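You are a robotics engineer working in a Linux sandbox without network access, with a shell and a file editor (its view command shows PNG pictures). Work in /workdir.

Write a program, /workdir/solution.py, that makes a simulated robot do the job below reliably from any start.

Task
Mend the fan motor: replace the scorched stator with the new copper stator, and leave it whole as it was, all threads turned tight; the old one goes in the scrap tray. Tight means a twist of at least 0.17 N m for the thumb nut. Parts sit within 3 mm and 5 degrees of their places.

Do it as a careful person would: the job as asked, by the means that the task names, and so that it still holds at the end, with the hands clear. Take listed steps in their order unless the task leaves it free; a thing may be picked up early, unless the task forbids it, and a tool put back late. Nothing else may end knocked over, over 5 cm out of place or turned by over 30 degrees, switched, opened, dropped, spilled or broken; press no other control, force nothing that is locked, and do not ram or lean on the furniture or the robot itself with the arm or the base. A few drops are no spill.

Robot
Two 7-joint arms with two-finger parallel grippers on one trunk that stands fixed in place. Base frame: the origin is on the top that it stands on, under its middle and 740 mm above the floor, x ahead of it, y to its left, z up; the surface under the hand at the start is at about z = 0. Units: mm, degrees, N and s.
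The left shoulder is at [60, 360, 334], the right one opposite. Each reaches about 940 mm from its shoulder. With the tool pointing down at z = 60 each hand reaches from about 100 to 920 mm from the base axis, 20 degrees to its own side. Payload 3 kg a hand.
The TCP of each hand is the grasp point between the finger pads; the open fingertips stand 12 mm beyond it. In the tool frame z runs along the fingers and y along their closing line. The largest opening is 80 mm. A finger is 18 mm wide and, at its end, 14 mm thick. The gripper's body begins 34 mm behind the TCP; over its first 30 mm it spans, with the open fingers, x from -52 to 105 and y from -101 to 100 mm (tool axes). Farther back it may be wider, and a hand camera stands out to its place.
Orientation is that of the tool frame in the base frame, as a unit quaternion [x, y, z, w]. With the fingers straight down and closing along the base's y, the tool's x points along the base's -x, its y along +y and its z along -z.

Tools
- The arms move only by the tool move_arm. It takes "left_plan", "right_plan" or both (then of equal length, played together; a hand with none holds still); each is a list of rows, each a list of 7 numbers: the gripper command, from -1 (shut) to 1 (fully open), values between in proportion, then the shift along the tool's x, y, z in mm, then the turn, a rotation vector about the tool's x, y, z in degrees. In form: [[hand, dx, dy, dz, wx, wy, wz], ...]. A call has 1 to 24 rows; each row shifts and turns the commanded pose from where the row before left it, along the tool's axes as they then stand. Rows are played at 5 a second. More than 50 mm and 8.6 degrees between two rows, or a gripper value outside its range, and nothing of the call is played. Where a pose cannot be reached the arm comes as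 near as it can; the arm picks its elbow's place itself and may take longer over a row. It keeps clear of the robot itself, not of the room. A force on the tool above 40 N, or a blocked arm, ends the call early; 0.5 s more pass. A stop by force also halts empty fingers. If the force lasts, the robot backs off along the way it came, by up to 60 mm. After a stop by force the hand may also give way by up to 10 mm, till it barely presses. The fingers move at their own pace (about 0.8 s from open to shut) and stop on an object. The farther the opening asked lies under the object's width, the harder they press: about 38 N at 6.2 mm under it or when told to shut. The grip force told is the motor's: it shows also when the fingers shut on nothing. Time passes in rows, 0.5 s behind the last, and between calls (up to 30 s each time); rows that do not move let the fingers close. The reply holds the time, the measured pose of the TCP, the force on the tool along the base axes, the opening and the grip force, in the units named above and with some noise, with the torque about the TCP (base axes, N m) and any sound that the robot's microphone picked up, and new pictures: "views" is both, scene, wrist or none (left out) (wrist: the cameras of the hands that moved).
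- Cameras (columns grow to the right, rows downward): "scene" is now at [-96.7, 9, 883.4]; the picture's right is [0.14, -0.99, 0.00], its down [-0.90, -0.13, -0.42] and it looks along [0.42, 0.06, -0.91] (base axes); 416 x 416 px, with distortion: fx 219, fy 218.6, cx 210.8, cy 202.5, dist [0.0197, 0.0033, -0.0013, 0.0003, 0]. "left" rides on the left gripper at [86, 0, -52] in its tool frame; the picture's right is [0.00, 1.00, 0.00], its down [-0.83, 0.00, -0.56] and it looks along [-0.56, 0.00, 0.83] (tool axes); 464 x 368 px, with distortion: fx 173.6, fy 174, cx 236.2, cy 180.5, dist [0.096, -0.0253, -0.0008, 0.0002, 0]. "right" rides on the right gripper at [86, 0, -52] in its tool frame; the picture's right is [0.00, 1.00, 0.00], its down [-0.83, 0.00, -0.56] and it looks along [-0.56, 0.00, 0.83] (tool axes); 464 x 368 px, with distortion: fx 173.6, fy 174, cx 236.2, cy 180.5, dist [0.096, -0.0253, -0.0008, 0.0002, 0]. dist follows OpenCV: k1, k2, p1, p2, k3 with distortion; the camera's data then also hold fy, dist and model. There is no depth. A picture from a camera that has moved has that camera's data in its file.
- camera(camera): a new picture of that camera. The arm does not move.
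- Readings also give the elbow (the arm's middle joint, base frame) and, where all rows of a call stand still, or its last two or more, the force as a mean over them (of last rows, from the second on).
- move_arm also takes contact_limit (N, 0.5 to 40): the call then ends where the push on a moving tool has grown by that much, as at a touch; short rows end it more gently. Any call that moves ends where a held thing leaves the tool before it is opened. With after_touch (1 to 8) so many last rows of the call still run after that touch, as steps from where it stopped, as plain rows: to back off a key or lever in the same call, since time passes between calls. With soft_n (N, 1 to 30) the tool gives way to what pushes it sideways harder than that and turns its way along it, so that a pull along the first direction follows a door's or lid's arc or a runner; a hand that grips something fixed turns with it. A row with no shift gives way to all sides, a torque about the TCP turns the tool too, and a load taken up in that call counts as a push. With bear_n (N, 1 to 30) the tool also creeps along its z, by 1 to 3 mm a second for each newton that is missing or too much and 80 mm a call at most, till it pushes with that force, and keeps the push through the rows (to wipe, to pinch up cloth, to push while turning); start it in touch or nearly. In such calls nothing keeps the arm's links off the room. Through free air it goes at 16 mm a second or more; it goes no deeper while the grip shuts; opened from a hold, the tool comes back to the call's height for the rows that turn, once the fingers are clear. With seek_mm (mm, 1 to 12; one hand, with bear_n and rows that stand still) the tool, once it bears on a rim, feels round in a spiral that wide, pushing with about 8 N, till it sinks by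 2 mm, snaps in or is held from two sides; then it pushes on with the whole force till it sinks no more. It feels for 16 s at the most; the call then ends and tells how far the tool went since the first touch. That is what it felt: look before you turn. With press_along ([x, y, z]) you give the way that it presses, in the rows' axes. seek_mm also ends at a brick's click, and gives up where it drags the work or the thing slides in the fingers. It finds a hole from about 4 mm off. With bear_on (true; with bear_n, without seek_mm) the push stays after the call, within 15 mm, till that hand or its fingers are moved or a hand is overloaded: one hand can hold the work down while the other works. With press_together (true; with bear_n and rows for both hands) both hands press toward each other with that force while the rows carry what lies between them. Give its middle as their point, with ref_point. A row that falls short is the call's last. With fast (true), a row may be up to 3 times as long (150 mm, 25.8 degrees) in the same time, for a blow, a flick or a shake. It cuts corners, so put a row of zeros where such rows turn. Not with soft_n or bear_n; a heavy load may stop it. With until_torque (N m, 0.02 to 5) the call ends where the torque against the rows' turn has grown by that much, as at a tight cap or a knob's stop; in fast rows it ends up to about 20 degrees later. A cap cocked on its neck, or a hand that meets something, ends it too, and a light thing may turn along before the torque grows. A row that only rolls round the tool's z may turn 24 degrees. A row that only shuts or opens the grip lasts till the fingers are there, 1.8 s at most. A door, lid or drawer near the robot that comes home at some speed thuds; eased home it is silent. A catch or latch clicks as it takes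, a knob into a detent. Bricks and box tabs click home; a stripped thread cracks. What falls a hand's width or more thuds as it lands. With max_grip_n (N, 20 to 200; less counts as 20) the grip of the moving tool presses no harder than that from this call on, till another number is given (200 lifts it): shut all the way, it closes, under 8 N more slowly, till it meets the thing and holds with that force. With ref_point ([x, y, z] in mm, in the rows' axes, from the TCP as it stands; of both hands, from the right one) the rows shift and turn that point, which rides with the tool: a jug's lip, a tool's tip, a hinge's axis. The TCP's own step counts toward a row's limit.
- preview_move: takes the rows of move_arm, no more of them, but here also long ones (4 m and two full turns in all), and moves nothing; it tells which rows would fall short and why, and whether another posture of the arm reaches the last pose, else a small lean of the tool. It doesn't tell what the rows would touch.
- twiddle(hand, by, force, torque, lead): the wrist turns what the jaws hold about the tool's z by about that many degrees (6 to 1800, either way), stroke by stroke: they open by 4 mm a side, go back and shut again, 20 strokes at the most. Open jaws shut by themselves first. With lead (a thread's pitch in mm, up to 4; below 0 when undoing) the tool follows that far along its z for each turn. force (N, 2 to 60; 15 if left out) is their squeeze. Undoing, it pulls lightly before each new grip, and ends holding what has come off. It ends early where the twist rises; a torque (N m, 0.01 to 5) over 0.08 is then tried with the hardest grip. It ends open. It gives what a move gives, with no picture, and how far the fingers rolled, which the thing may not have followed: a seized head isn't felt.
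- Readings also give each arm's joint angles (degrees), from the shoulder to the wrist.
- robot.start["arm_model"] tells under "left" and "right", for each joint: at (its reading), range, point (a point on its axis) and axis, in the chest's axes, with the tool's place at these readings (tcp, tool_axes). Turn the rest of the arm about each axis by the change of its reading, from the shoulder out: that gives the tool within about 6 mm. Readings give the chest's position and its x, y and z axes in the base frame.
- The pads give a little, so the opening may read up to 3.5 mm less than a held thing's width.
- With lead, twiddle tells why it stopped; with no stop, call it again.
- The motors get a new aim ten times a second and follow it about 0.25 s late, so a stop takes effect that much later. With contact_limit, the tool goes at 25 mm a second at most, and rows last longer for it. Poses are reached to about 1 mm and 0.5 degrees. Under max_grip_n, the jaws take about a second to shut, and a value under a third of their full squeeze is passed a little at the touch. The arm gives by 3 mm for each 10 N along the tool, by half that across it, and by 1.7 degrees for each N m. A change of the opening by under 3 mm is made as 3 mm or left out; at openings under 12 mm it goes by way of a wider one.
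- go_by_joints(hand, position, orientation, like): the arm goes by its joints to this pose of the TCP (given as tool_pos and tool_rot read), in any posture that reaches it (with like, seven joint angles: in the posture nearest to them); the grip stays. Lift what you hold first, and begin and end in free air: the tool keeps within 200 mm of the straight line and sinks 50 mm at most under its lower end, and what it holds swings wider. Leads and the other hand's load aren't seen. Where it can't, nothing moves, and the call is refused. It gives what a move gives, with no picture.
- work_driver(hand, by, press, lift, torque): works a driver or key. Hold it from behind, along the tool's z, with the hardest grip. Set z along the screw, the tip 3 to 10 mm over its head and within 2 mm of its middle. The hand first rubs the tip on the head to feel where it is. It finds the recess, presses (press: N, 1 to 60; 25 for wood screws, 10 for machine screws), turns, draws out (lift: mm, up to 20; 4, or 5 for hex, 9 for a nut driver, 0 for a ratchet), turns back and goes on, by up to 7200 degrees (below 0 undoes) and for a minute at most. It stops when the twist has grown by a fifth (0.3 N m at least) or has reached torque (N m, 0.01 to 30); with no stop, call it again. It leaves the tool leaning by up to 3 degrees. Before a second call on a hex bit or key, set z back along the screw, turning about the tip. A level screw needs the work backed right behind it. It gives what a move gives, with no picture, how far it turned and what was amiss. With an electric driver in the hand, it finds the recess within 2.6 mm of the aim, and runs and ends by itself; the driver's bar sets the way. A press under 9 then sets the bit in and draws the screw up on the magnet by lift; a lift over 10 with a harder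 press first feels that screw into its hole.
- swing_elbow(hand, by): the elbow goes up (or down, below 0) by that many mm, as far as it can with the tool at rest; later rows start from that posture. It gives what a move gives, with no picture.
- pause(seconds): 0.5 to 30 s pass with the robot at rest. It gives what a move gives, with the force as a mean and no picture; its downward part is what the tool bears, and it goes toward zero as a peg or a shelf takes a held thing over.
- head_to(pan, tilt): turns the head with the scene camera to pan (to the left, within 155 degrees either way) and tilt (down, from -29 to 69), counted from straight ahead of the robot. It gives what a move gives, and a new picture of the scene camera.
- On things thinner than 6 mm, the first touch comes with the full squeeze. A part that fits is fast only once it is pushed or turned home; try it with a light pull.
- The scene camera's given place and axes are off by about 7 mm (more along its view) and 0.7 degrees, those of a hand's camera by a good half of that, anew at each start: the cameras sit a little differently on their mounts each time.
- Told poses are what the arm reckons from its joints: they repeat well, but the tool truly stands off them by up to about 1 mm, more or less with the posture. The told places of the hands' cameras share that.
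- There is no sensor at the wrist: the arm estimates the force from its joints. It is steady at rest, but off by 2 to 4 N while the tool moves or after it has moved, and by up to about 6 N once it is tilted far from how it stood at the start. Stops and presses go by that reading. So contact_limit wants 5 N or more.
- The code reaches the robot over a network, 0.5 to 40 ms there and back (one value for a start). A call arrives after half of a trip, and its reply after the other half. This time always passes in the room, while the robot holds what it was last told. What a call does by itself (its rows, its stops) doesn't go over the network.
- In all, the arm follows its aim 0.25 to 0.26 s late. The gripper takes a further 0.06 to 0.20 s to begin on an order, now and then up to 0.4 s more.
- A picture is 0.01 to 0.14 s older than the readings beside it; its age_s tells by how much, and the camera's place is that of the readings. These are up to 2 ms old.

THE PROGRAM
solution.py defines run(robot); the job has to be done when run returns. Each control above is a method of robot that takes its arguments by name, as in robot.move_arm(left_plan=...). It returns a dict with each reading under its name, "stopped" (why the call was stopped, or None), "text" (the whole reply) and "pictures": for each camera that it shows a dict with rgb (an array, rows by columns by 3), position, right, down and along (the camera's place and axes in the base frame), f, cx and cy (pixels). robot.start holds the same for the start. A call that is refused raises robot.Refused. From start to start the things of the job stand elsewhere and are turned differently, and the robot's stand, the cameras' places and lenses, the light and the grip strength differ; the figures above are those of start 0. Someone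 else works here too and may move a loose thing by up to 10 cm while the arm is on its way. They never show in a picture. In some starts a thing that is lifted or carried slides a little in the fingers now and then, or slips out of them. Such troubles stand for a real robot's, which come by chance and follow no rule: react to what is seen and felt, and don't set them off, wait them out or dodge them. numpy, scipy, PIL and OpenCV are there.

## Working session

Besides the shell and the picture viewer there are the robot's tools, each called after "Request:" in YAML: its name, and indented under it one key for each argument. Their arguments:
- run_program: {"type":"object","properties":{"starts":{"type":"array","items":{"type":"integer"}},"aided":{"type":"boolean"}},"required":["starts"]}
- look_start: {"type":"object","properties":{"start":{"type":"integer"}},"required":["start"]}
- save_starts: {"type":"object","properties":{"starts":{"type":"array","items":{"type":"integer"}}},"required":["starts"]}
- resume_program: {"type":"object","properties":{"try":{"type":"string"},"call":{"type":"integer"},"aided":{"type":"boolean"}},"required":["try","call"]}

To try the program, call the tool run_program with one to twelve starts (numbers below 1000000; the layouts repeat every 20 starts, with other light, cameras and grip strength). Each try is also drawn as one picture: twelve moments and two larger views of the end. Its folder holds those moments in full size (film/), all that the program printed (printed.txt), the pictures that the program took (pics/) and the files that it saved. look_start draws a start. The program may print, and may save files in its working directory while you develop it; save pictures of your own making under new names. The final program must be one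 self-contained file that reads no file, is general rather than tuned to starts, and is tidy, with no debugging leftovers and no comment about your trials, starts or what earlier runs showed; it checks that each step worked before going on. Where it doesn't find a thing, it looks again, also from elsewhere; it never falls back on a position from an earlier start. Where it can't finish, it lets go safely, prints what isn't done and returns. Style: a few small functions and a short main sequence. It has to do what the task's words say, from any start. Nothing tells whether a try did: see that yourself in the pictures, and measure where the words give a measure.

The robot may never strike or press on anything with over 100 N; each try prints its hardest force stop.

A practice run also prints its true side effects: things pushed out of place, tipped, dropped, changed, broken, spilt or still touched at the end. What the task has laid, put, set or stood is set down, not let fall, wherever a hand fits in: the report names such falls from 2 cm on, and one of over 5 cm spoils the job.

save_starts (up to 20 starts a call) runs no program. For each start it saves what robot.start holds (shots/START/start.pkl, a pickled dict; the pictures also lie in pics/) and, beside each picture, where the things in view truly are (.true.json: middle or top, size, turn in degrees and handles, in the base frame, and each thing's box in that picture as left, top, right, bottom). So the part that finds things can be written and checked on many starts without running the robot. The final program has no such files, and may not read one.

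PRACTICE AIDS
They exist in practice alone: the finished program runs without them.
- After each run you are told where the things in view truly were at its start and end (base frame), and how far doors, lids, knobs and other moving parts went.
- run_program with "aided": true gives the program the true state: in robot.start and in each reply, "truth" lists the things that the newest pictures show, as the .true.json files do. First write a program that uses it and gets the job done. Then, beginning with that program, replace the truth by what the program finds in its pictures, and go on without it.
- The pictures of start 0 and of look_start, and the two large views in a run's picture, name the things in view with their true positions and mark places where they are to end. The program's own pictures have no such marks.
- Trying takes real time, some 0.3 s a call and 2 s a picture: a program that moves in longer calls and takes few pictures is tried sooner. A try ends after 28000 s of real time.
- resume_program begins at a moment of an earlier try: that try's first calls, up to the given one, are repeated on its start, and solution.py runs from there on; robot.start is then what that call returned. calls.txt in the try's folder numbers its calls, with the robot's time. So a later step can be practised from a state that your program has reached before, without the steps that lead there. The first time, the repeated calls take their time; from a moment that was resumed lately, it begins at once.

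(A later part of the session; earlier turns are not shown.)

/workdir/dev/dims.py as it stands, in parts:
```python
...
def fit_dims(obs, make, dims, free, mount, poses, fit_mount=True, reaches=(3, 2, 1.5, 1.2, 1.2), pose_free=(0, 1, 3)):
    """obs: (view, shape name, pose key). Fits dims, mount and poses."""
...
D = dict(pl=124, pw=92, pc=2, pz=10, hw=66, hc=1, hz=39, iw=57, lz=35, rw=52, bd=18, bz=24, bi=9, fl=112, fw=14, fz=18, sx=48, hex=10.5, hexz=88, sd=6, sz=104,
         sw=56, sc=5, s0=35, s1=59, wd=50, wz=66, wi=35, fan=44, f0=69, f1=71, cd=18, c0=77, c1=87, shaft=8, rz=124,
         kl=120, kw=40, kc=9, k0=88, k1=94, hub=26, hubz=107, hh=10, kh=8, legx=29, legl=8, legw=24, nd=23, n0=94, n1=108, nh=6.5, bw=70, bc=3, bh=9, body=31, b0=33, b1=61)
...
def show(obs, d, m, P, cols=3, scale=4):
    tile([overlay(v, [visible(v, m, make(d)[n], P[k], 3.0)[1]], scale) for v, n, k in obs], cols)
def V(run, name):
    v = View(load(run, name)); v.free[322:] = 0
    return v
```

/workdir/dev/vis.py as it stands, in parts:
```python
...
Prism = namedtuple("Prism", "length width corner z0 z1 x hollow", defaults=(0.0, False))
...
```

View /workdir/pics/m.png

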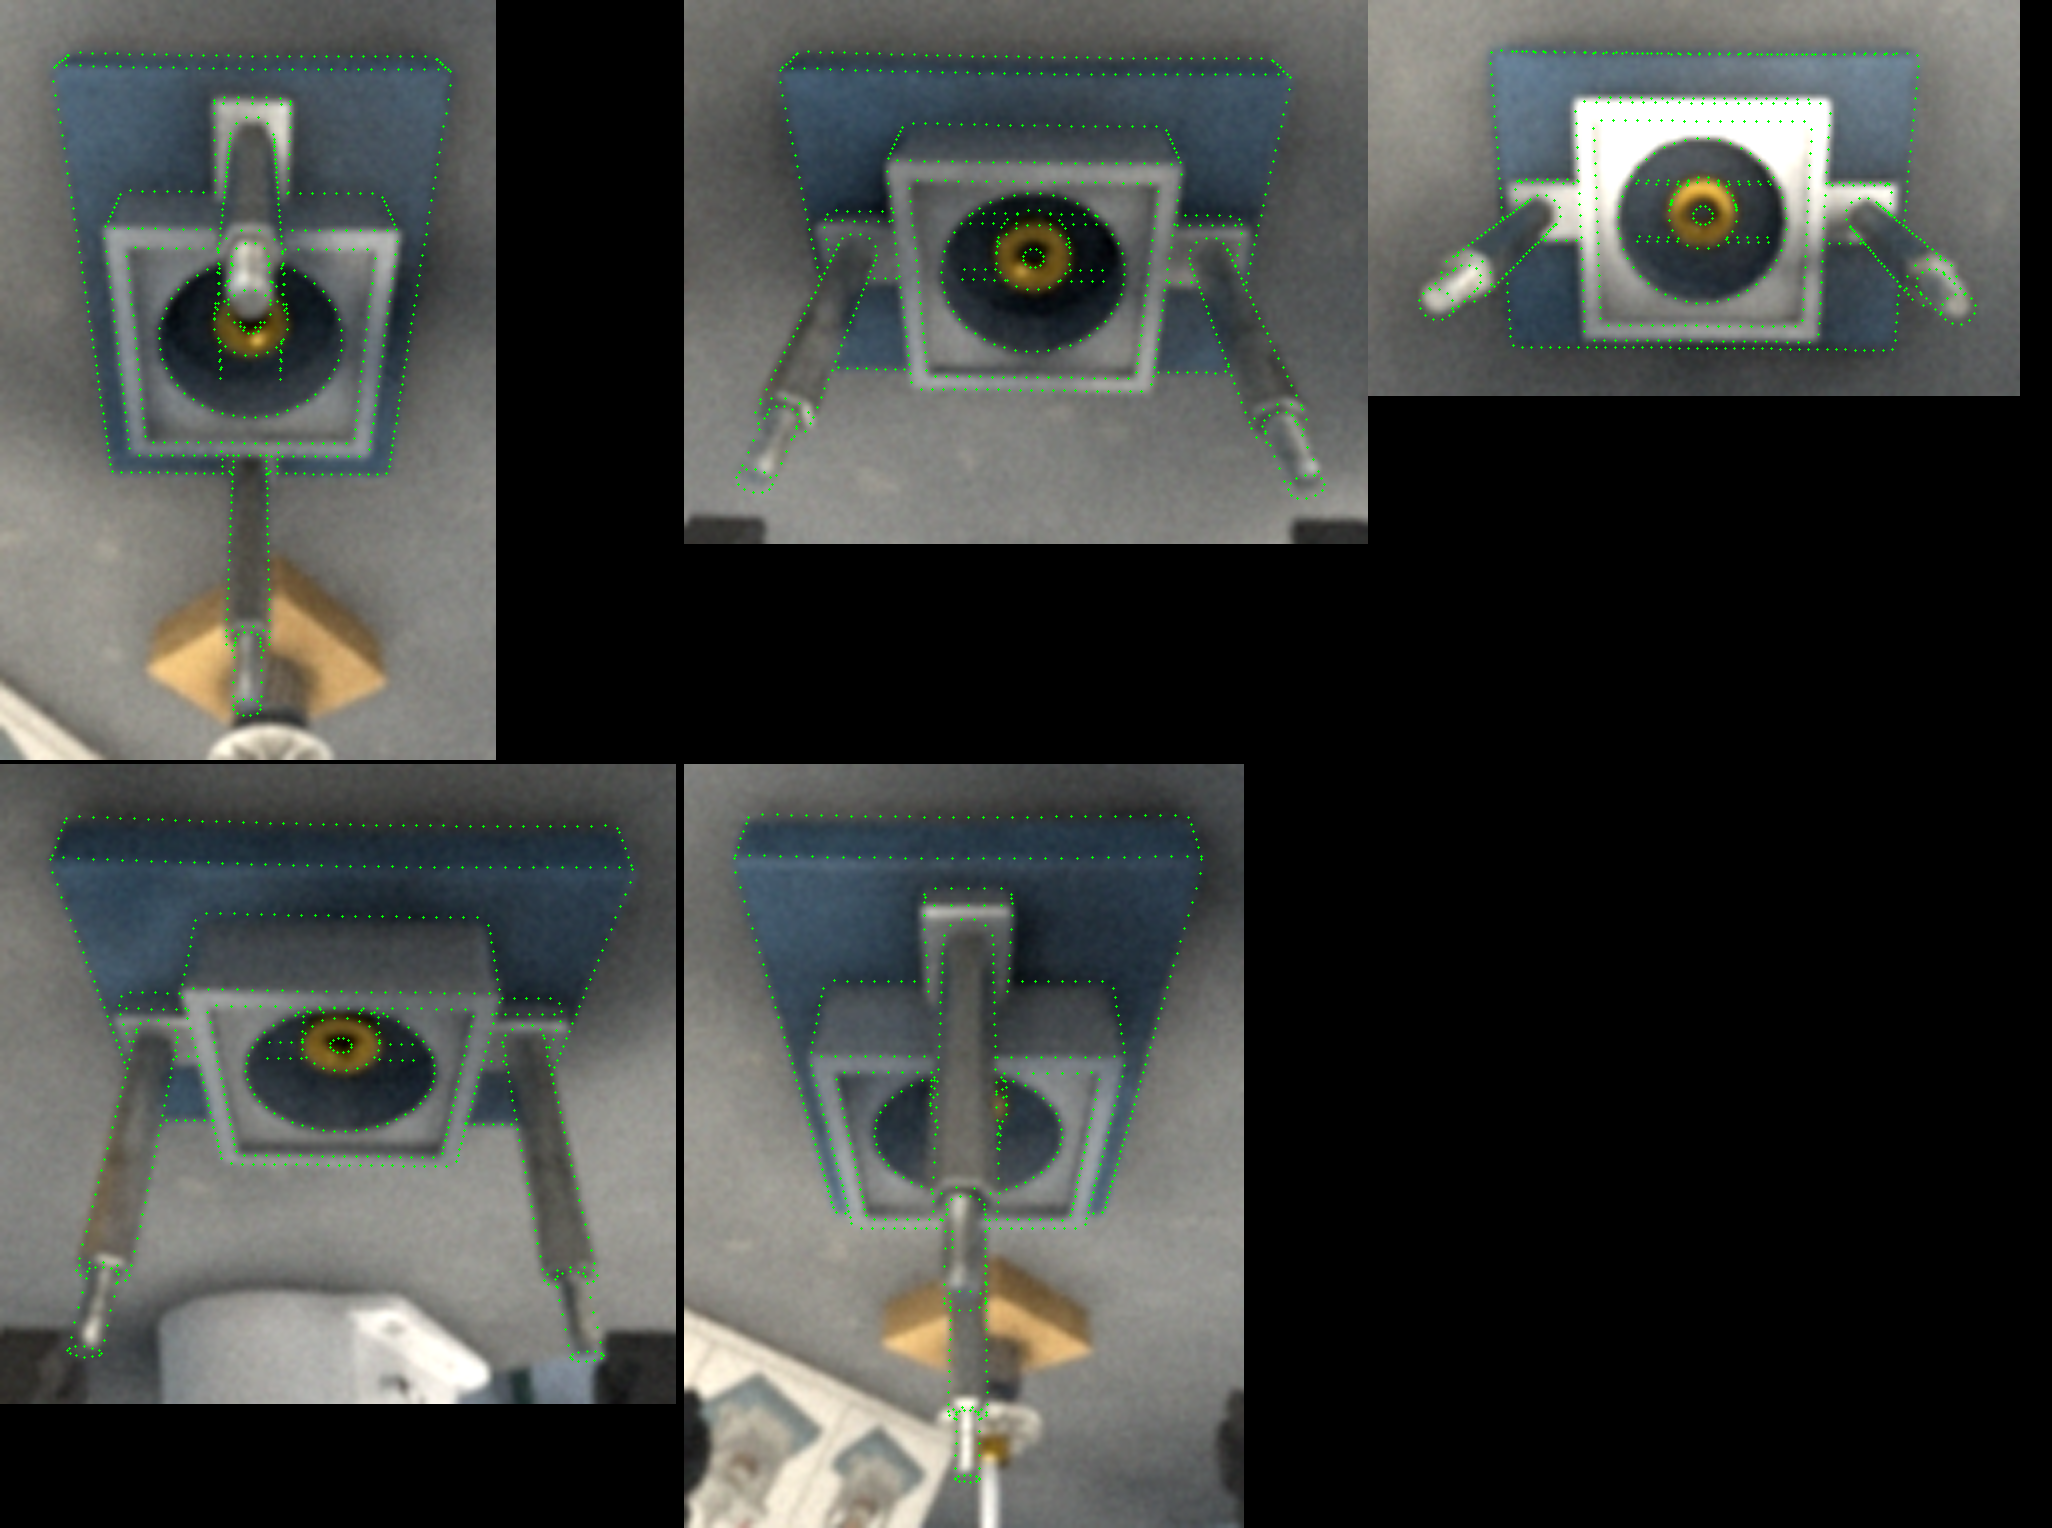

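```bash
cd /workdir/dev; cat >> dims.py <<'EOF'
D.update(pz=15.3, hw=66.8, hz=40, iw=57.6, lz=35, rw=47.5, bd=20, bz=24, bi=8, fl=112, fw=18, fz=21, hex=10.3)
_make = make
def make(d):
    o = _make(d); g = type('G', (), d)
    for k in ('base', 'open', 'whole', 'withst'):
        o[k] = [o[k][0]] + [Prism(g.fl / 2 - 33, g.fw, 0.5, g.pz, g.fz, s * (g.fl / 4 + 16.5)) for s in (-1, 1)] + o[k][2:]
    return o
EOF
cat > t2.py <<'EOF'
from dims import *
obs = [(V('002_start0', f'{n:03d}_left'), 'whole', 'M') for n in (9, 11, 12, 13, 15, 16)] + [(V('002_start0', f'{n:03d}_left'), 'stator', 'S') for n in (19, 20)] + [(V('002_start0', '023_left'), 'block', 'B')]
poses = dict(M=[255, 141, 0, -132, 0, 0], S=[314, -30, 0, 19, 0, 0], B=[360, 270, 0, -90, 0, 0])
d, m, P = fit_dims(obs, make, D, [], np.zeros(6), poses, reaches=(6, 5, 4, 3, 2))
d, m, P = fit_dims(obs, make, D, 'pz kl kw kc k0 k1 hub hubz legx legl legw nd n0 n1 nh sx shaft rz sw sc s0 s1 wd wz wi bw bc bh'.split(), m, P, reaches=(3, 3, 2, 2, 1.5, 1.2, 1.2))
show([obs[i] for i in (1, 2, 4, 6, 7, 8)], d, m, P, scale=3.5)
EOF
time python3 t2.py
```

```text
rms 0.42 mount [-2.31 -1.49 -2.2   0.65  1.14 -1.18] {'M': [254.19, 140.5, 0.0, -130.52], 'S': [313.43, -29.84, 0.0, 20.7], 'B': [359.46, 269.67, 0.0, -88.64]}

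rms 0.27 mount [-1.65 -2.11 -3.48  0.37  0.93 -0.83] {'M': [254.17, 140.44, 0.0, -130.93], 'S': [313.56, -29.79, 0.0, 20.34], 'B': [359.7, 269.77, 0.0, -89.04]}
pz=17.5(0.1) kl=120.7(0.1) kw=40.4(0.0) kc=8.3(0.2) k0=88.7(0.1) k1=94.6(0.1) hub=26.2(0.1) hubz=106.8(0.1) legx=29.1(0.2) legl=7.9(0.3) legw=18.6(0.3) nd=24.0(0.0) n0=99.3(0.1) n1=108.3(0.1) nh=6.2(0.1) sx=48.3(0.0) shaft=8.0(0.1) rz=123.0(0.1) sw=56.4(0.1) sc=5.6(0.2) s0=39.4(0.2) s1=58.7(0.1) wd=43.1(0.1) wz=67.2(0.1) wi=37.2(0.1) bw=70.9(0.1) bc=3.7(0.2) bh=9.4(0.2)
real	0m25.811s
user	0m26.378s
sys	0m0.360s
```

View /workdir/pics/m.png

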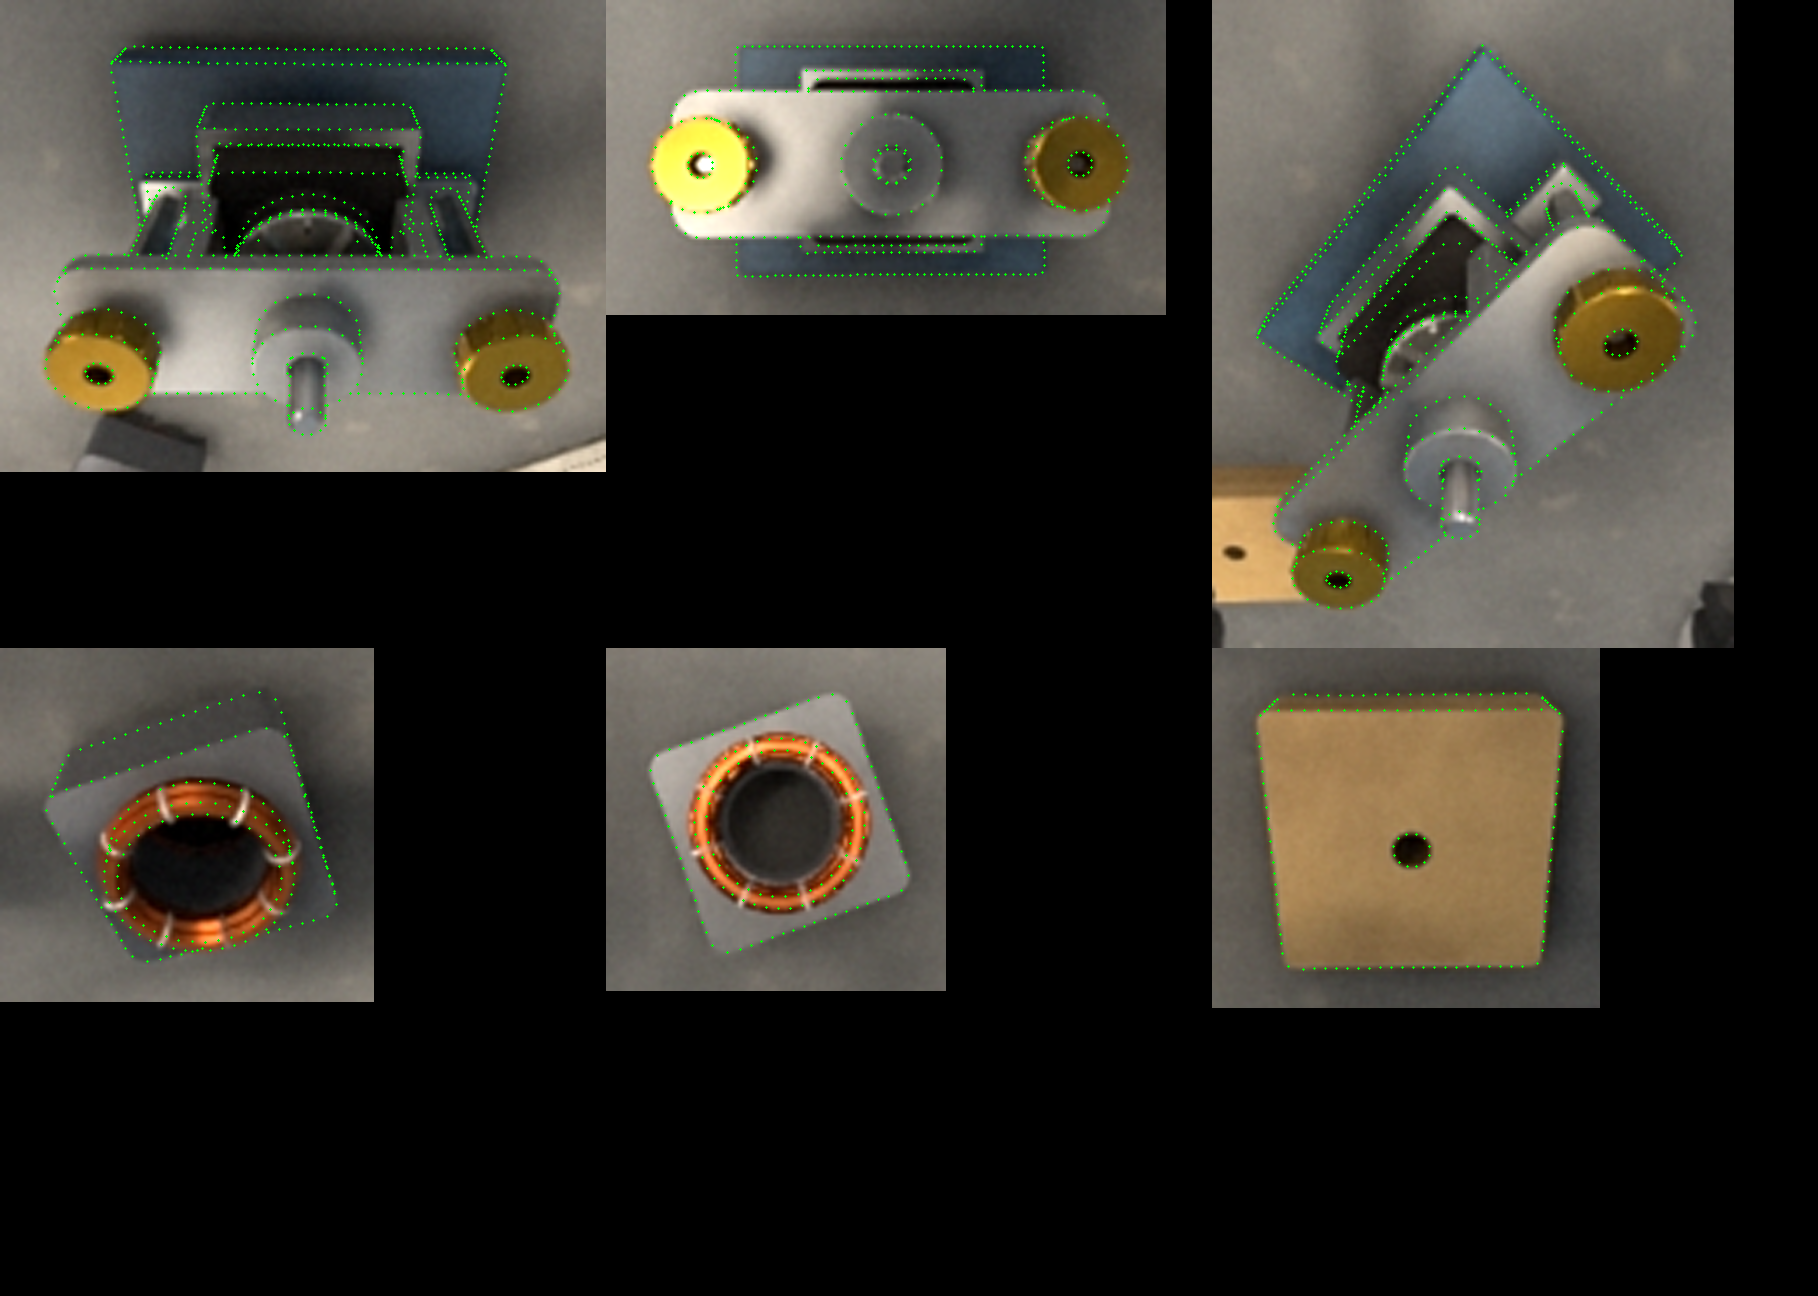

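```bash
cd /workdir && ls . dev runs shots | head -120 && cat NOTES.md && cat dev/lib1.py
```

```text
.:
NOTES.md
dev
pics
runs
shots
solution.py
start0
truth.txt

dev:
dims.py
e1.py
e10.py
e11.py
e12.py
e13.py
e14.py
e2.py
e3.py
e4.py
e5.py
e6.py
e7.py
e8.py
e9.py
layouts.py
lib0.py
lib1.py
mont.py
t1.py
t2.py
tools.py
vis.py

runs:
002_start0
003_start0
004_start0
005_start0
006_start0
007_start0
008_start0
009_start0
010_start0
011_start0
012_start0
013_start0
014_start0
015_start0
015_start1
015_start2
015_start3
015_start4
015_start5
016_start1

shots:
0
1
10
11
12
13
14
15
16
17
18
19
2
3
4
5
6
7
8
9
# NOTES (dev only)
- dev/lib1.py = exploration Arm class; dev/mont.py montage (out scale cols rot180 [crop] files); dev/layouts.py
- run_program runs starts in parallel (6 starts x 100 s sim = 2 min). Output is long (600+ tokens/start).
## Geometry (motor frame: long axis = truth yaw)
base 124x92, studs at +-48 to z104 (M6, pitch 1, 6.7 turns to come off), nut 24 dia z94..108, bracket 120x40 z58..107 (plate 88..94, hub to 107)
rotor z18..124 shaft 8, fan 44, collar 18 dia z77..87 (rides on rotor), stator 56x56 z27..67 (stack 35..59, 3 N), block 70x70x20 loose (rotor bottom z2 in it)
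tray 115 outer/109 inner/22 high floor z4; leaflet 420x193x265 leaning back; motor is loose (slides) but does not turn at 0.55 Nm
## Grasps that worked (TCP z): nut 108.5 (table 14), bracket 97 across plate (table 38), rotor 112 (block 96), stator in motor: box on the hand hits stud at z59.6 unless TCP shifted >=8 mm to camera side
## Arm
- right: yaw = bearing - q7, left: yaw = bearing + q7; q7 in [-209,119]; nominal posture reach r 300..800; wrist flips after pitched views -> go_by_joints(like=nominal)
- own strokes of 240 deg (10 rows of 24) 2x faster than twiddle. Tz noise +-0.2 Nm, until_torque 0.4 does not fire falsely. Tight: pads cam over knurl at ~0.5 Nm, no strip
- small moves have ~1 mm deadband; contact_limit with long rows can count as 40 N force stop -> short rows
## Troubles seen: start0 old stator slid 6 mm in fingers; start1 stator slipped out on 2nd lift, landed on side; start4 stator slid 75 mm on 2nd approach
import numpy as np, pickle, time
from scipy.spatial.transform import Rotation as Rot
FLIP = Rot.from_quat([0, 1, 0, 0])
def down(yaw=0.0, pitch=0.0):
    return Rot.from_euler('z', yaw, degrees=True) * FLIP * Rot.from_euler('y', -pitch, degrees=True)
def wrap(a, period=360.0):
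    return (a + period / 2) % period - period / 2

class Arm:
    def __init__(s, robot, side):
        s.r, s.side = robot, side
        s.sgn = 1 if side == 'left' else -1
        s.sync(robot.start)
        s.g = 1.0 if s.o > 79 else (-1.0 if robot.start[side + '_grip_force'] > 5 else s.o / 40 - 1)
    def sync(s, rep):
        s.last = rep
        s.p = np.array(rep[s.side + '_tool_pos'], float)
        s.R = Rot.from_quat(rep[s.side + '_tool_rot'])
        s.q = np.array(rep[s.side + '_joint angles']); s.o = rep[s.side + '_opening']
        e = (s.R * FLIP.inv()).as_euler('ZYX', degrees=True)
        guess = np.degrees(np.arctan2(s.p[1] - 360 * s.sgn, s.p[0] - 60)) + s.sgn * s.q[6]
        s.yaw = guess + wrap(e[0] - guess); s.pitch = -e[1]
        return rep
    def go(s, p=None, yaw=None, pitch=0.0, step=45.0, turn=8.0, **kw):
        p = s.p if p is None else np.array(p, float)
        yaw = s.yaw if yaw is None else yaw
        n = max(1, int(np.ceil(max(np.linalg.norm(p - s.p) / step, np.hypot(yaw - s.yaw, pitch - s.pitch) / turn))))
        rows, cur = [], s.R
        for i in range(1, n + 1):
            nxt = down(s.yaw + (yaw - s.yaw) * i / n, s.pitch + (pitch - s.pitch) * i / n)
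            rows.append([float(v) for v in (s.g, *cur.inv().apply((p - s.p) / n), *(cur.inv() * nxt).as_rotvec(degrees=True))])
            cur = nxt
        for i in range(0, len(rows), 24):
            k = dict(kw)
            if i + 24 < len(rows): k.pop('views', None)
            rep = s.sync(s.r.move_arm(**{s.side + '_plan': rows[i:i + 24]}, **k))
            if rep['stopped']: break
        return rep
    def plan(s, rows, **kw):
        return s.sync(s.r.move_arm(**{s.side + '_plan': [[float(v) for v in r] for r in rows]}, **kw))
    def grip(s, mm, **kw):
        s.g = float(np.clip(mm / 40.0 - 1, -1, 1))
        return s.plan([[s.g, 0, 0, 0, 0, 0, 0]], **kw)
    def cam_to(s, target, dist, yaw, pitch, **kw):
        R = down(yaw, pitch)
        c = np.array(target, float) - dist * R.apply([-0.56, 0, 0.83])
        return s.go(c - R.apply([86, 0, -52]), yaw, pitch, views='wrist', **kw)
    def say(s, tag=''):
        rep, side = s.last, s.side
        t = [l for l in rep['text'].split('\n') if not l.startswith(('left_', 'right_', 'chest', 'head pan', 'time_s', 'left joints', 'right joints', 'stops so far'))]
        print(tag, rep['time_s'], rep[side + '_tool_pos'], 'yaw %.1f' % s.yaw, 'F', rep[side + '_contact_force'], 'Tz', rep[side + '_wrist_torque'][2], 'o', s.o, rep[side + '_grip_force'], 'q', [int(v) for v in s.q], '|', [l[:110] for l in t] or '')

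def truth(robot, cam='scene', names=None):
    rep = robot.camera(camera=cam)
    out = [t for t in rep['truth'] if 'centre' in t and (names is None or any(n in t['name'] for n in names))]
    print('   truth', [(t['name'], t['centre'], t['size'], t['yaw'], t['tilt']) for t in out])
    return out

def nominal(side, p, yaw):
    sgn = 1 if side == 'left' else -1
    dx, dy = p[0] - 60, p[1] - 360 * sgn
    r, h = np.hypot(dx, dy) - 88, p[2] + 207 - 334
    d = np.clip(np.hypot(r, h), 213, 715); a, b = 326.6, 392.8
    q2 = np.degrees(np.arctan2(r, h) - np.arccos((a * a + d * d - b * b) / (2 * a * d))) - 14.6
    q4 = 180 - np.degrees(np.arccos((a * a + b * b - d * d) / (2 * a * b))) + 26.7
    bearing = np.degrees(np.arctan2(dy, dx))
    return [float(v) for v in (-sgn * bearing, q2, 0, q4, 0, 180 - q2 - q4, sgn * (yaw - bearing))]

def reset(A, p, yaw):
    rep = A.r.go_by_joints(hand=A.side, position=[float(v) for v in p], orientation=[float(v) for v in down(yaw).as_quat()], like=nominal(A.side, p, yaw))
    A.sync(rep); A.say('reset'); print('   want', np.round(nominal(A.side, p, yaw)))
```

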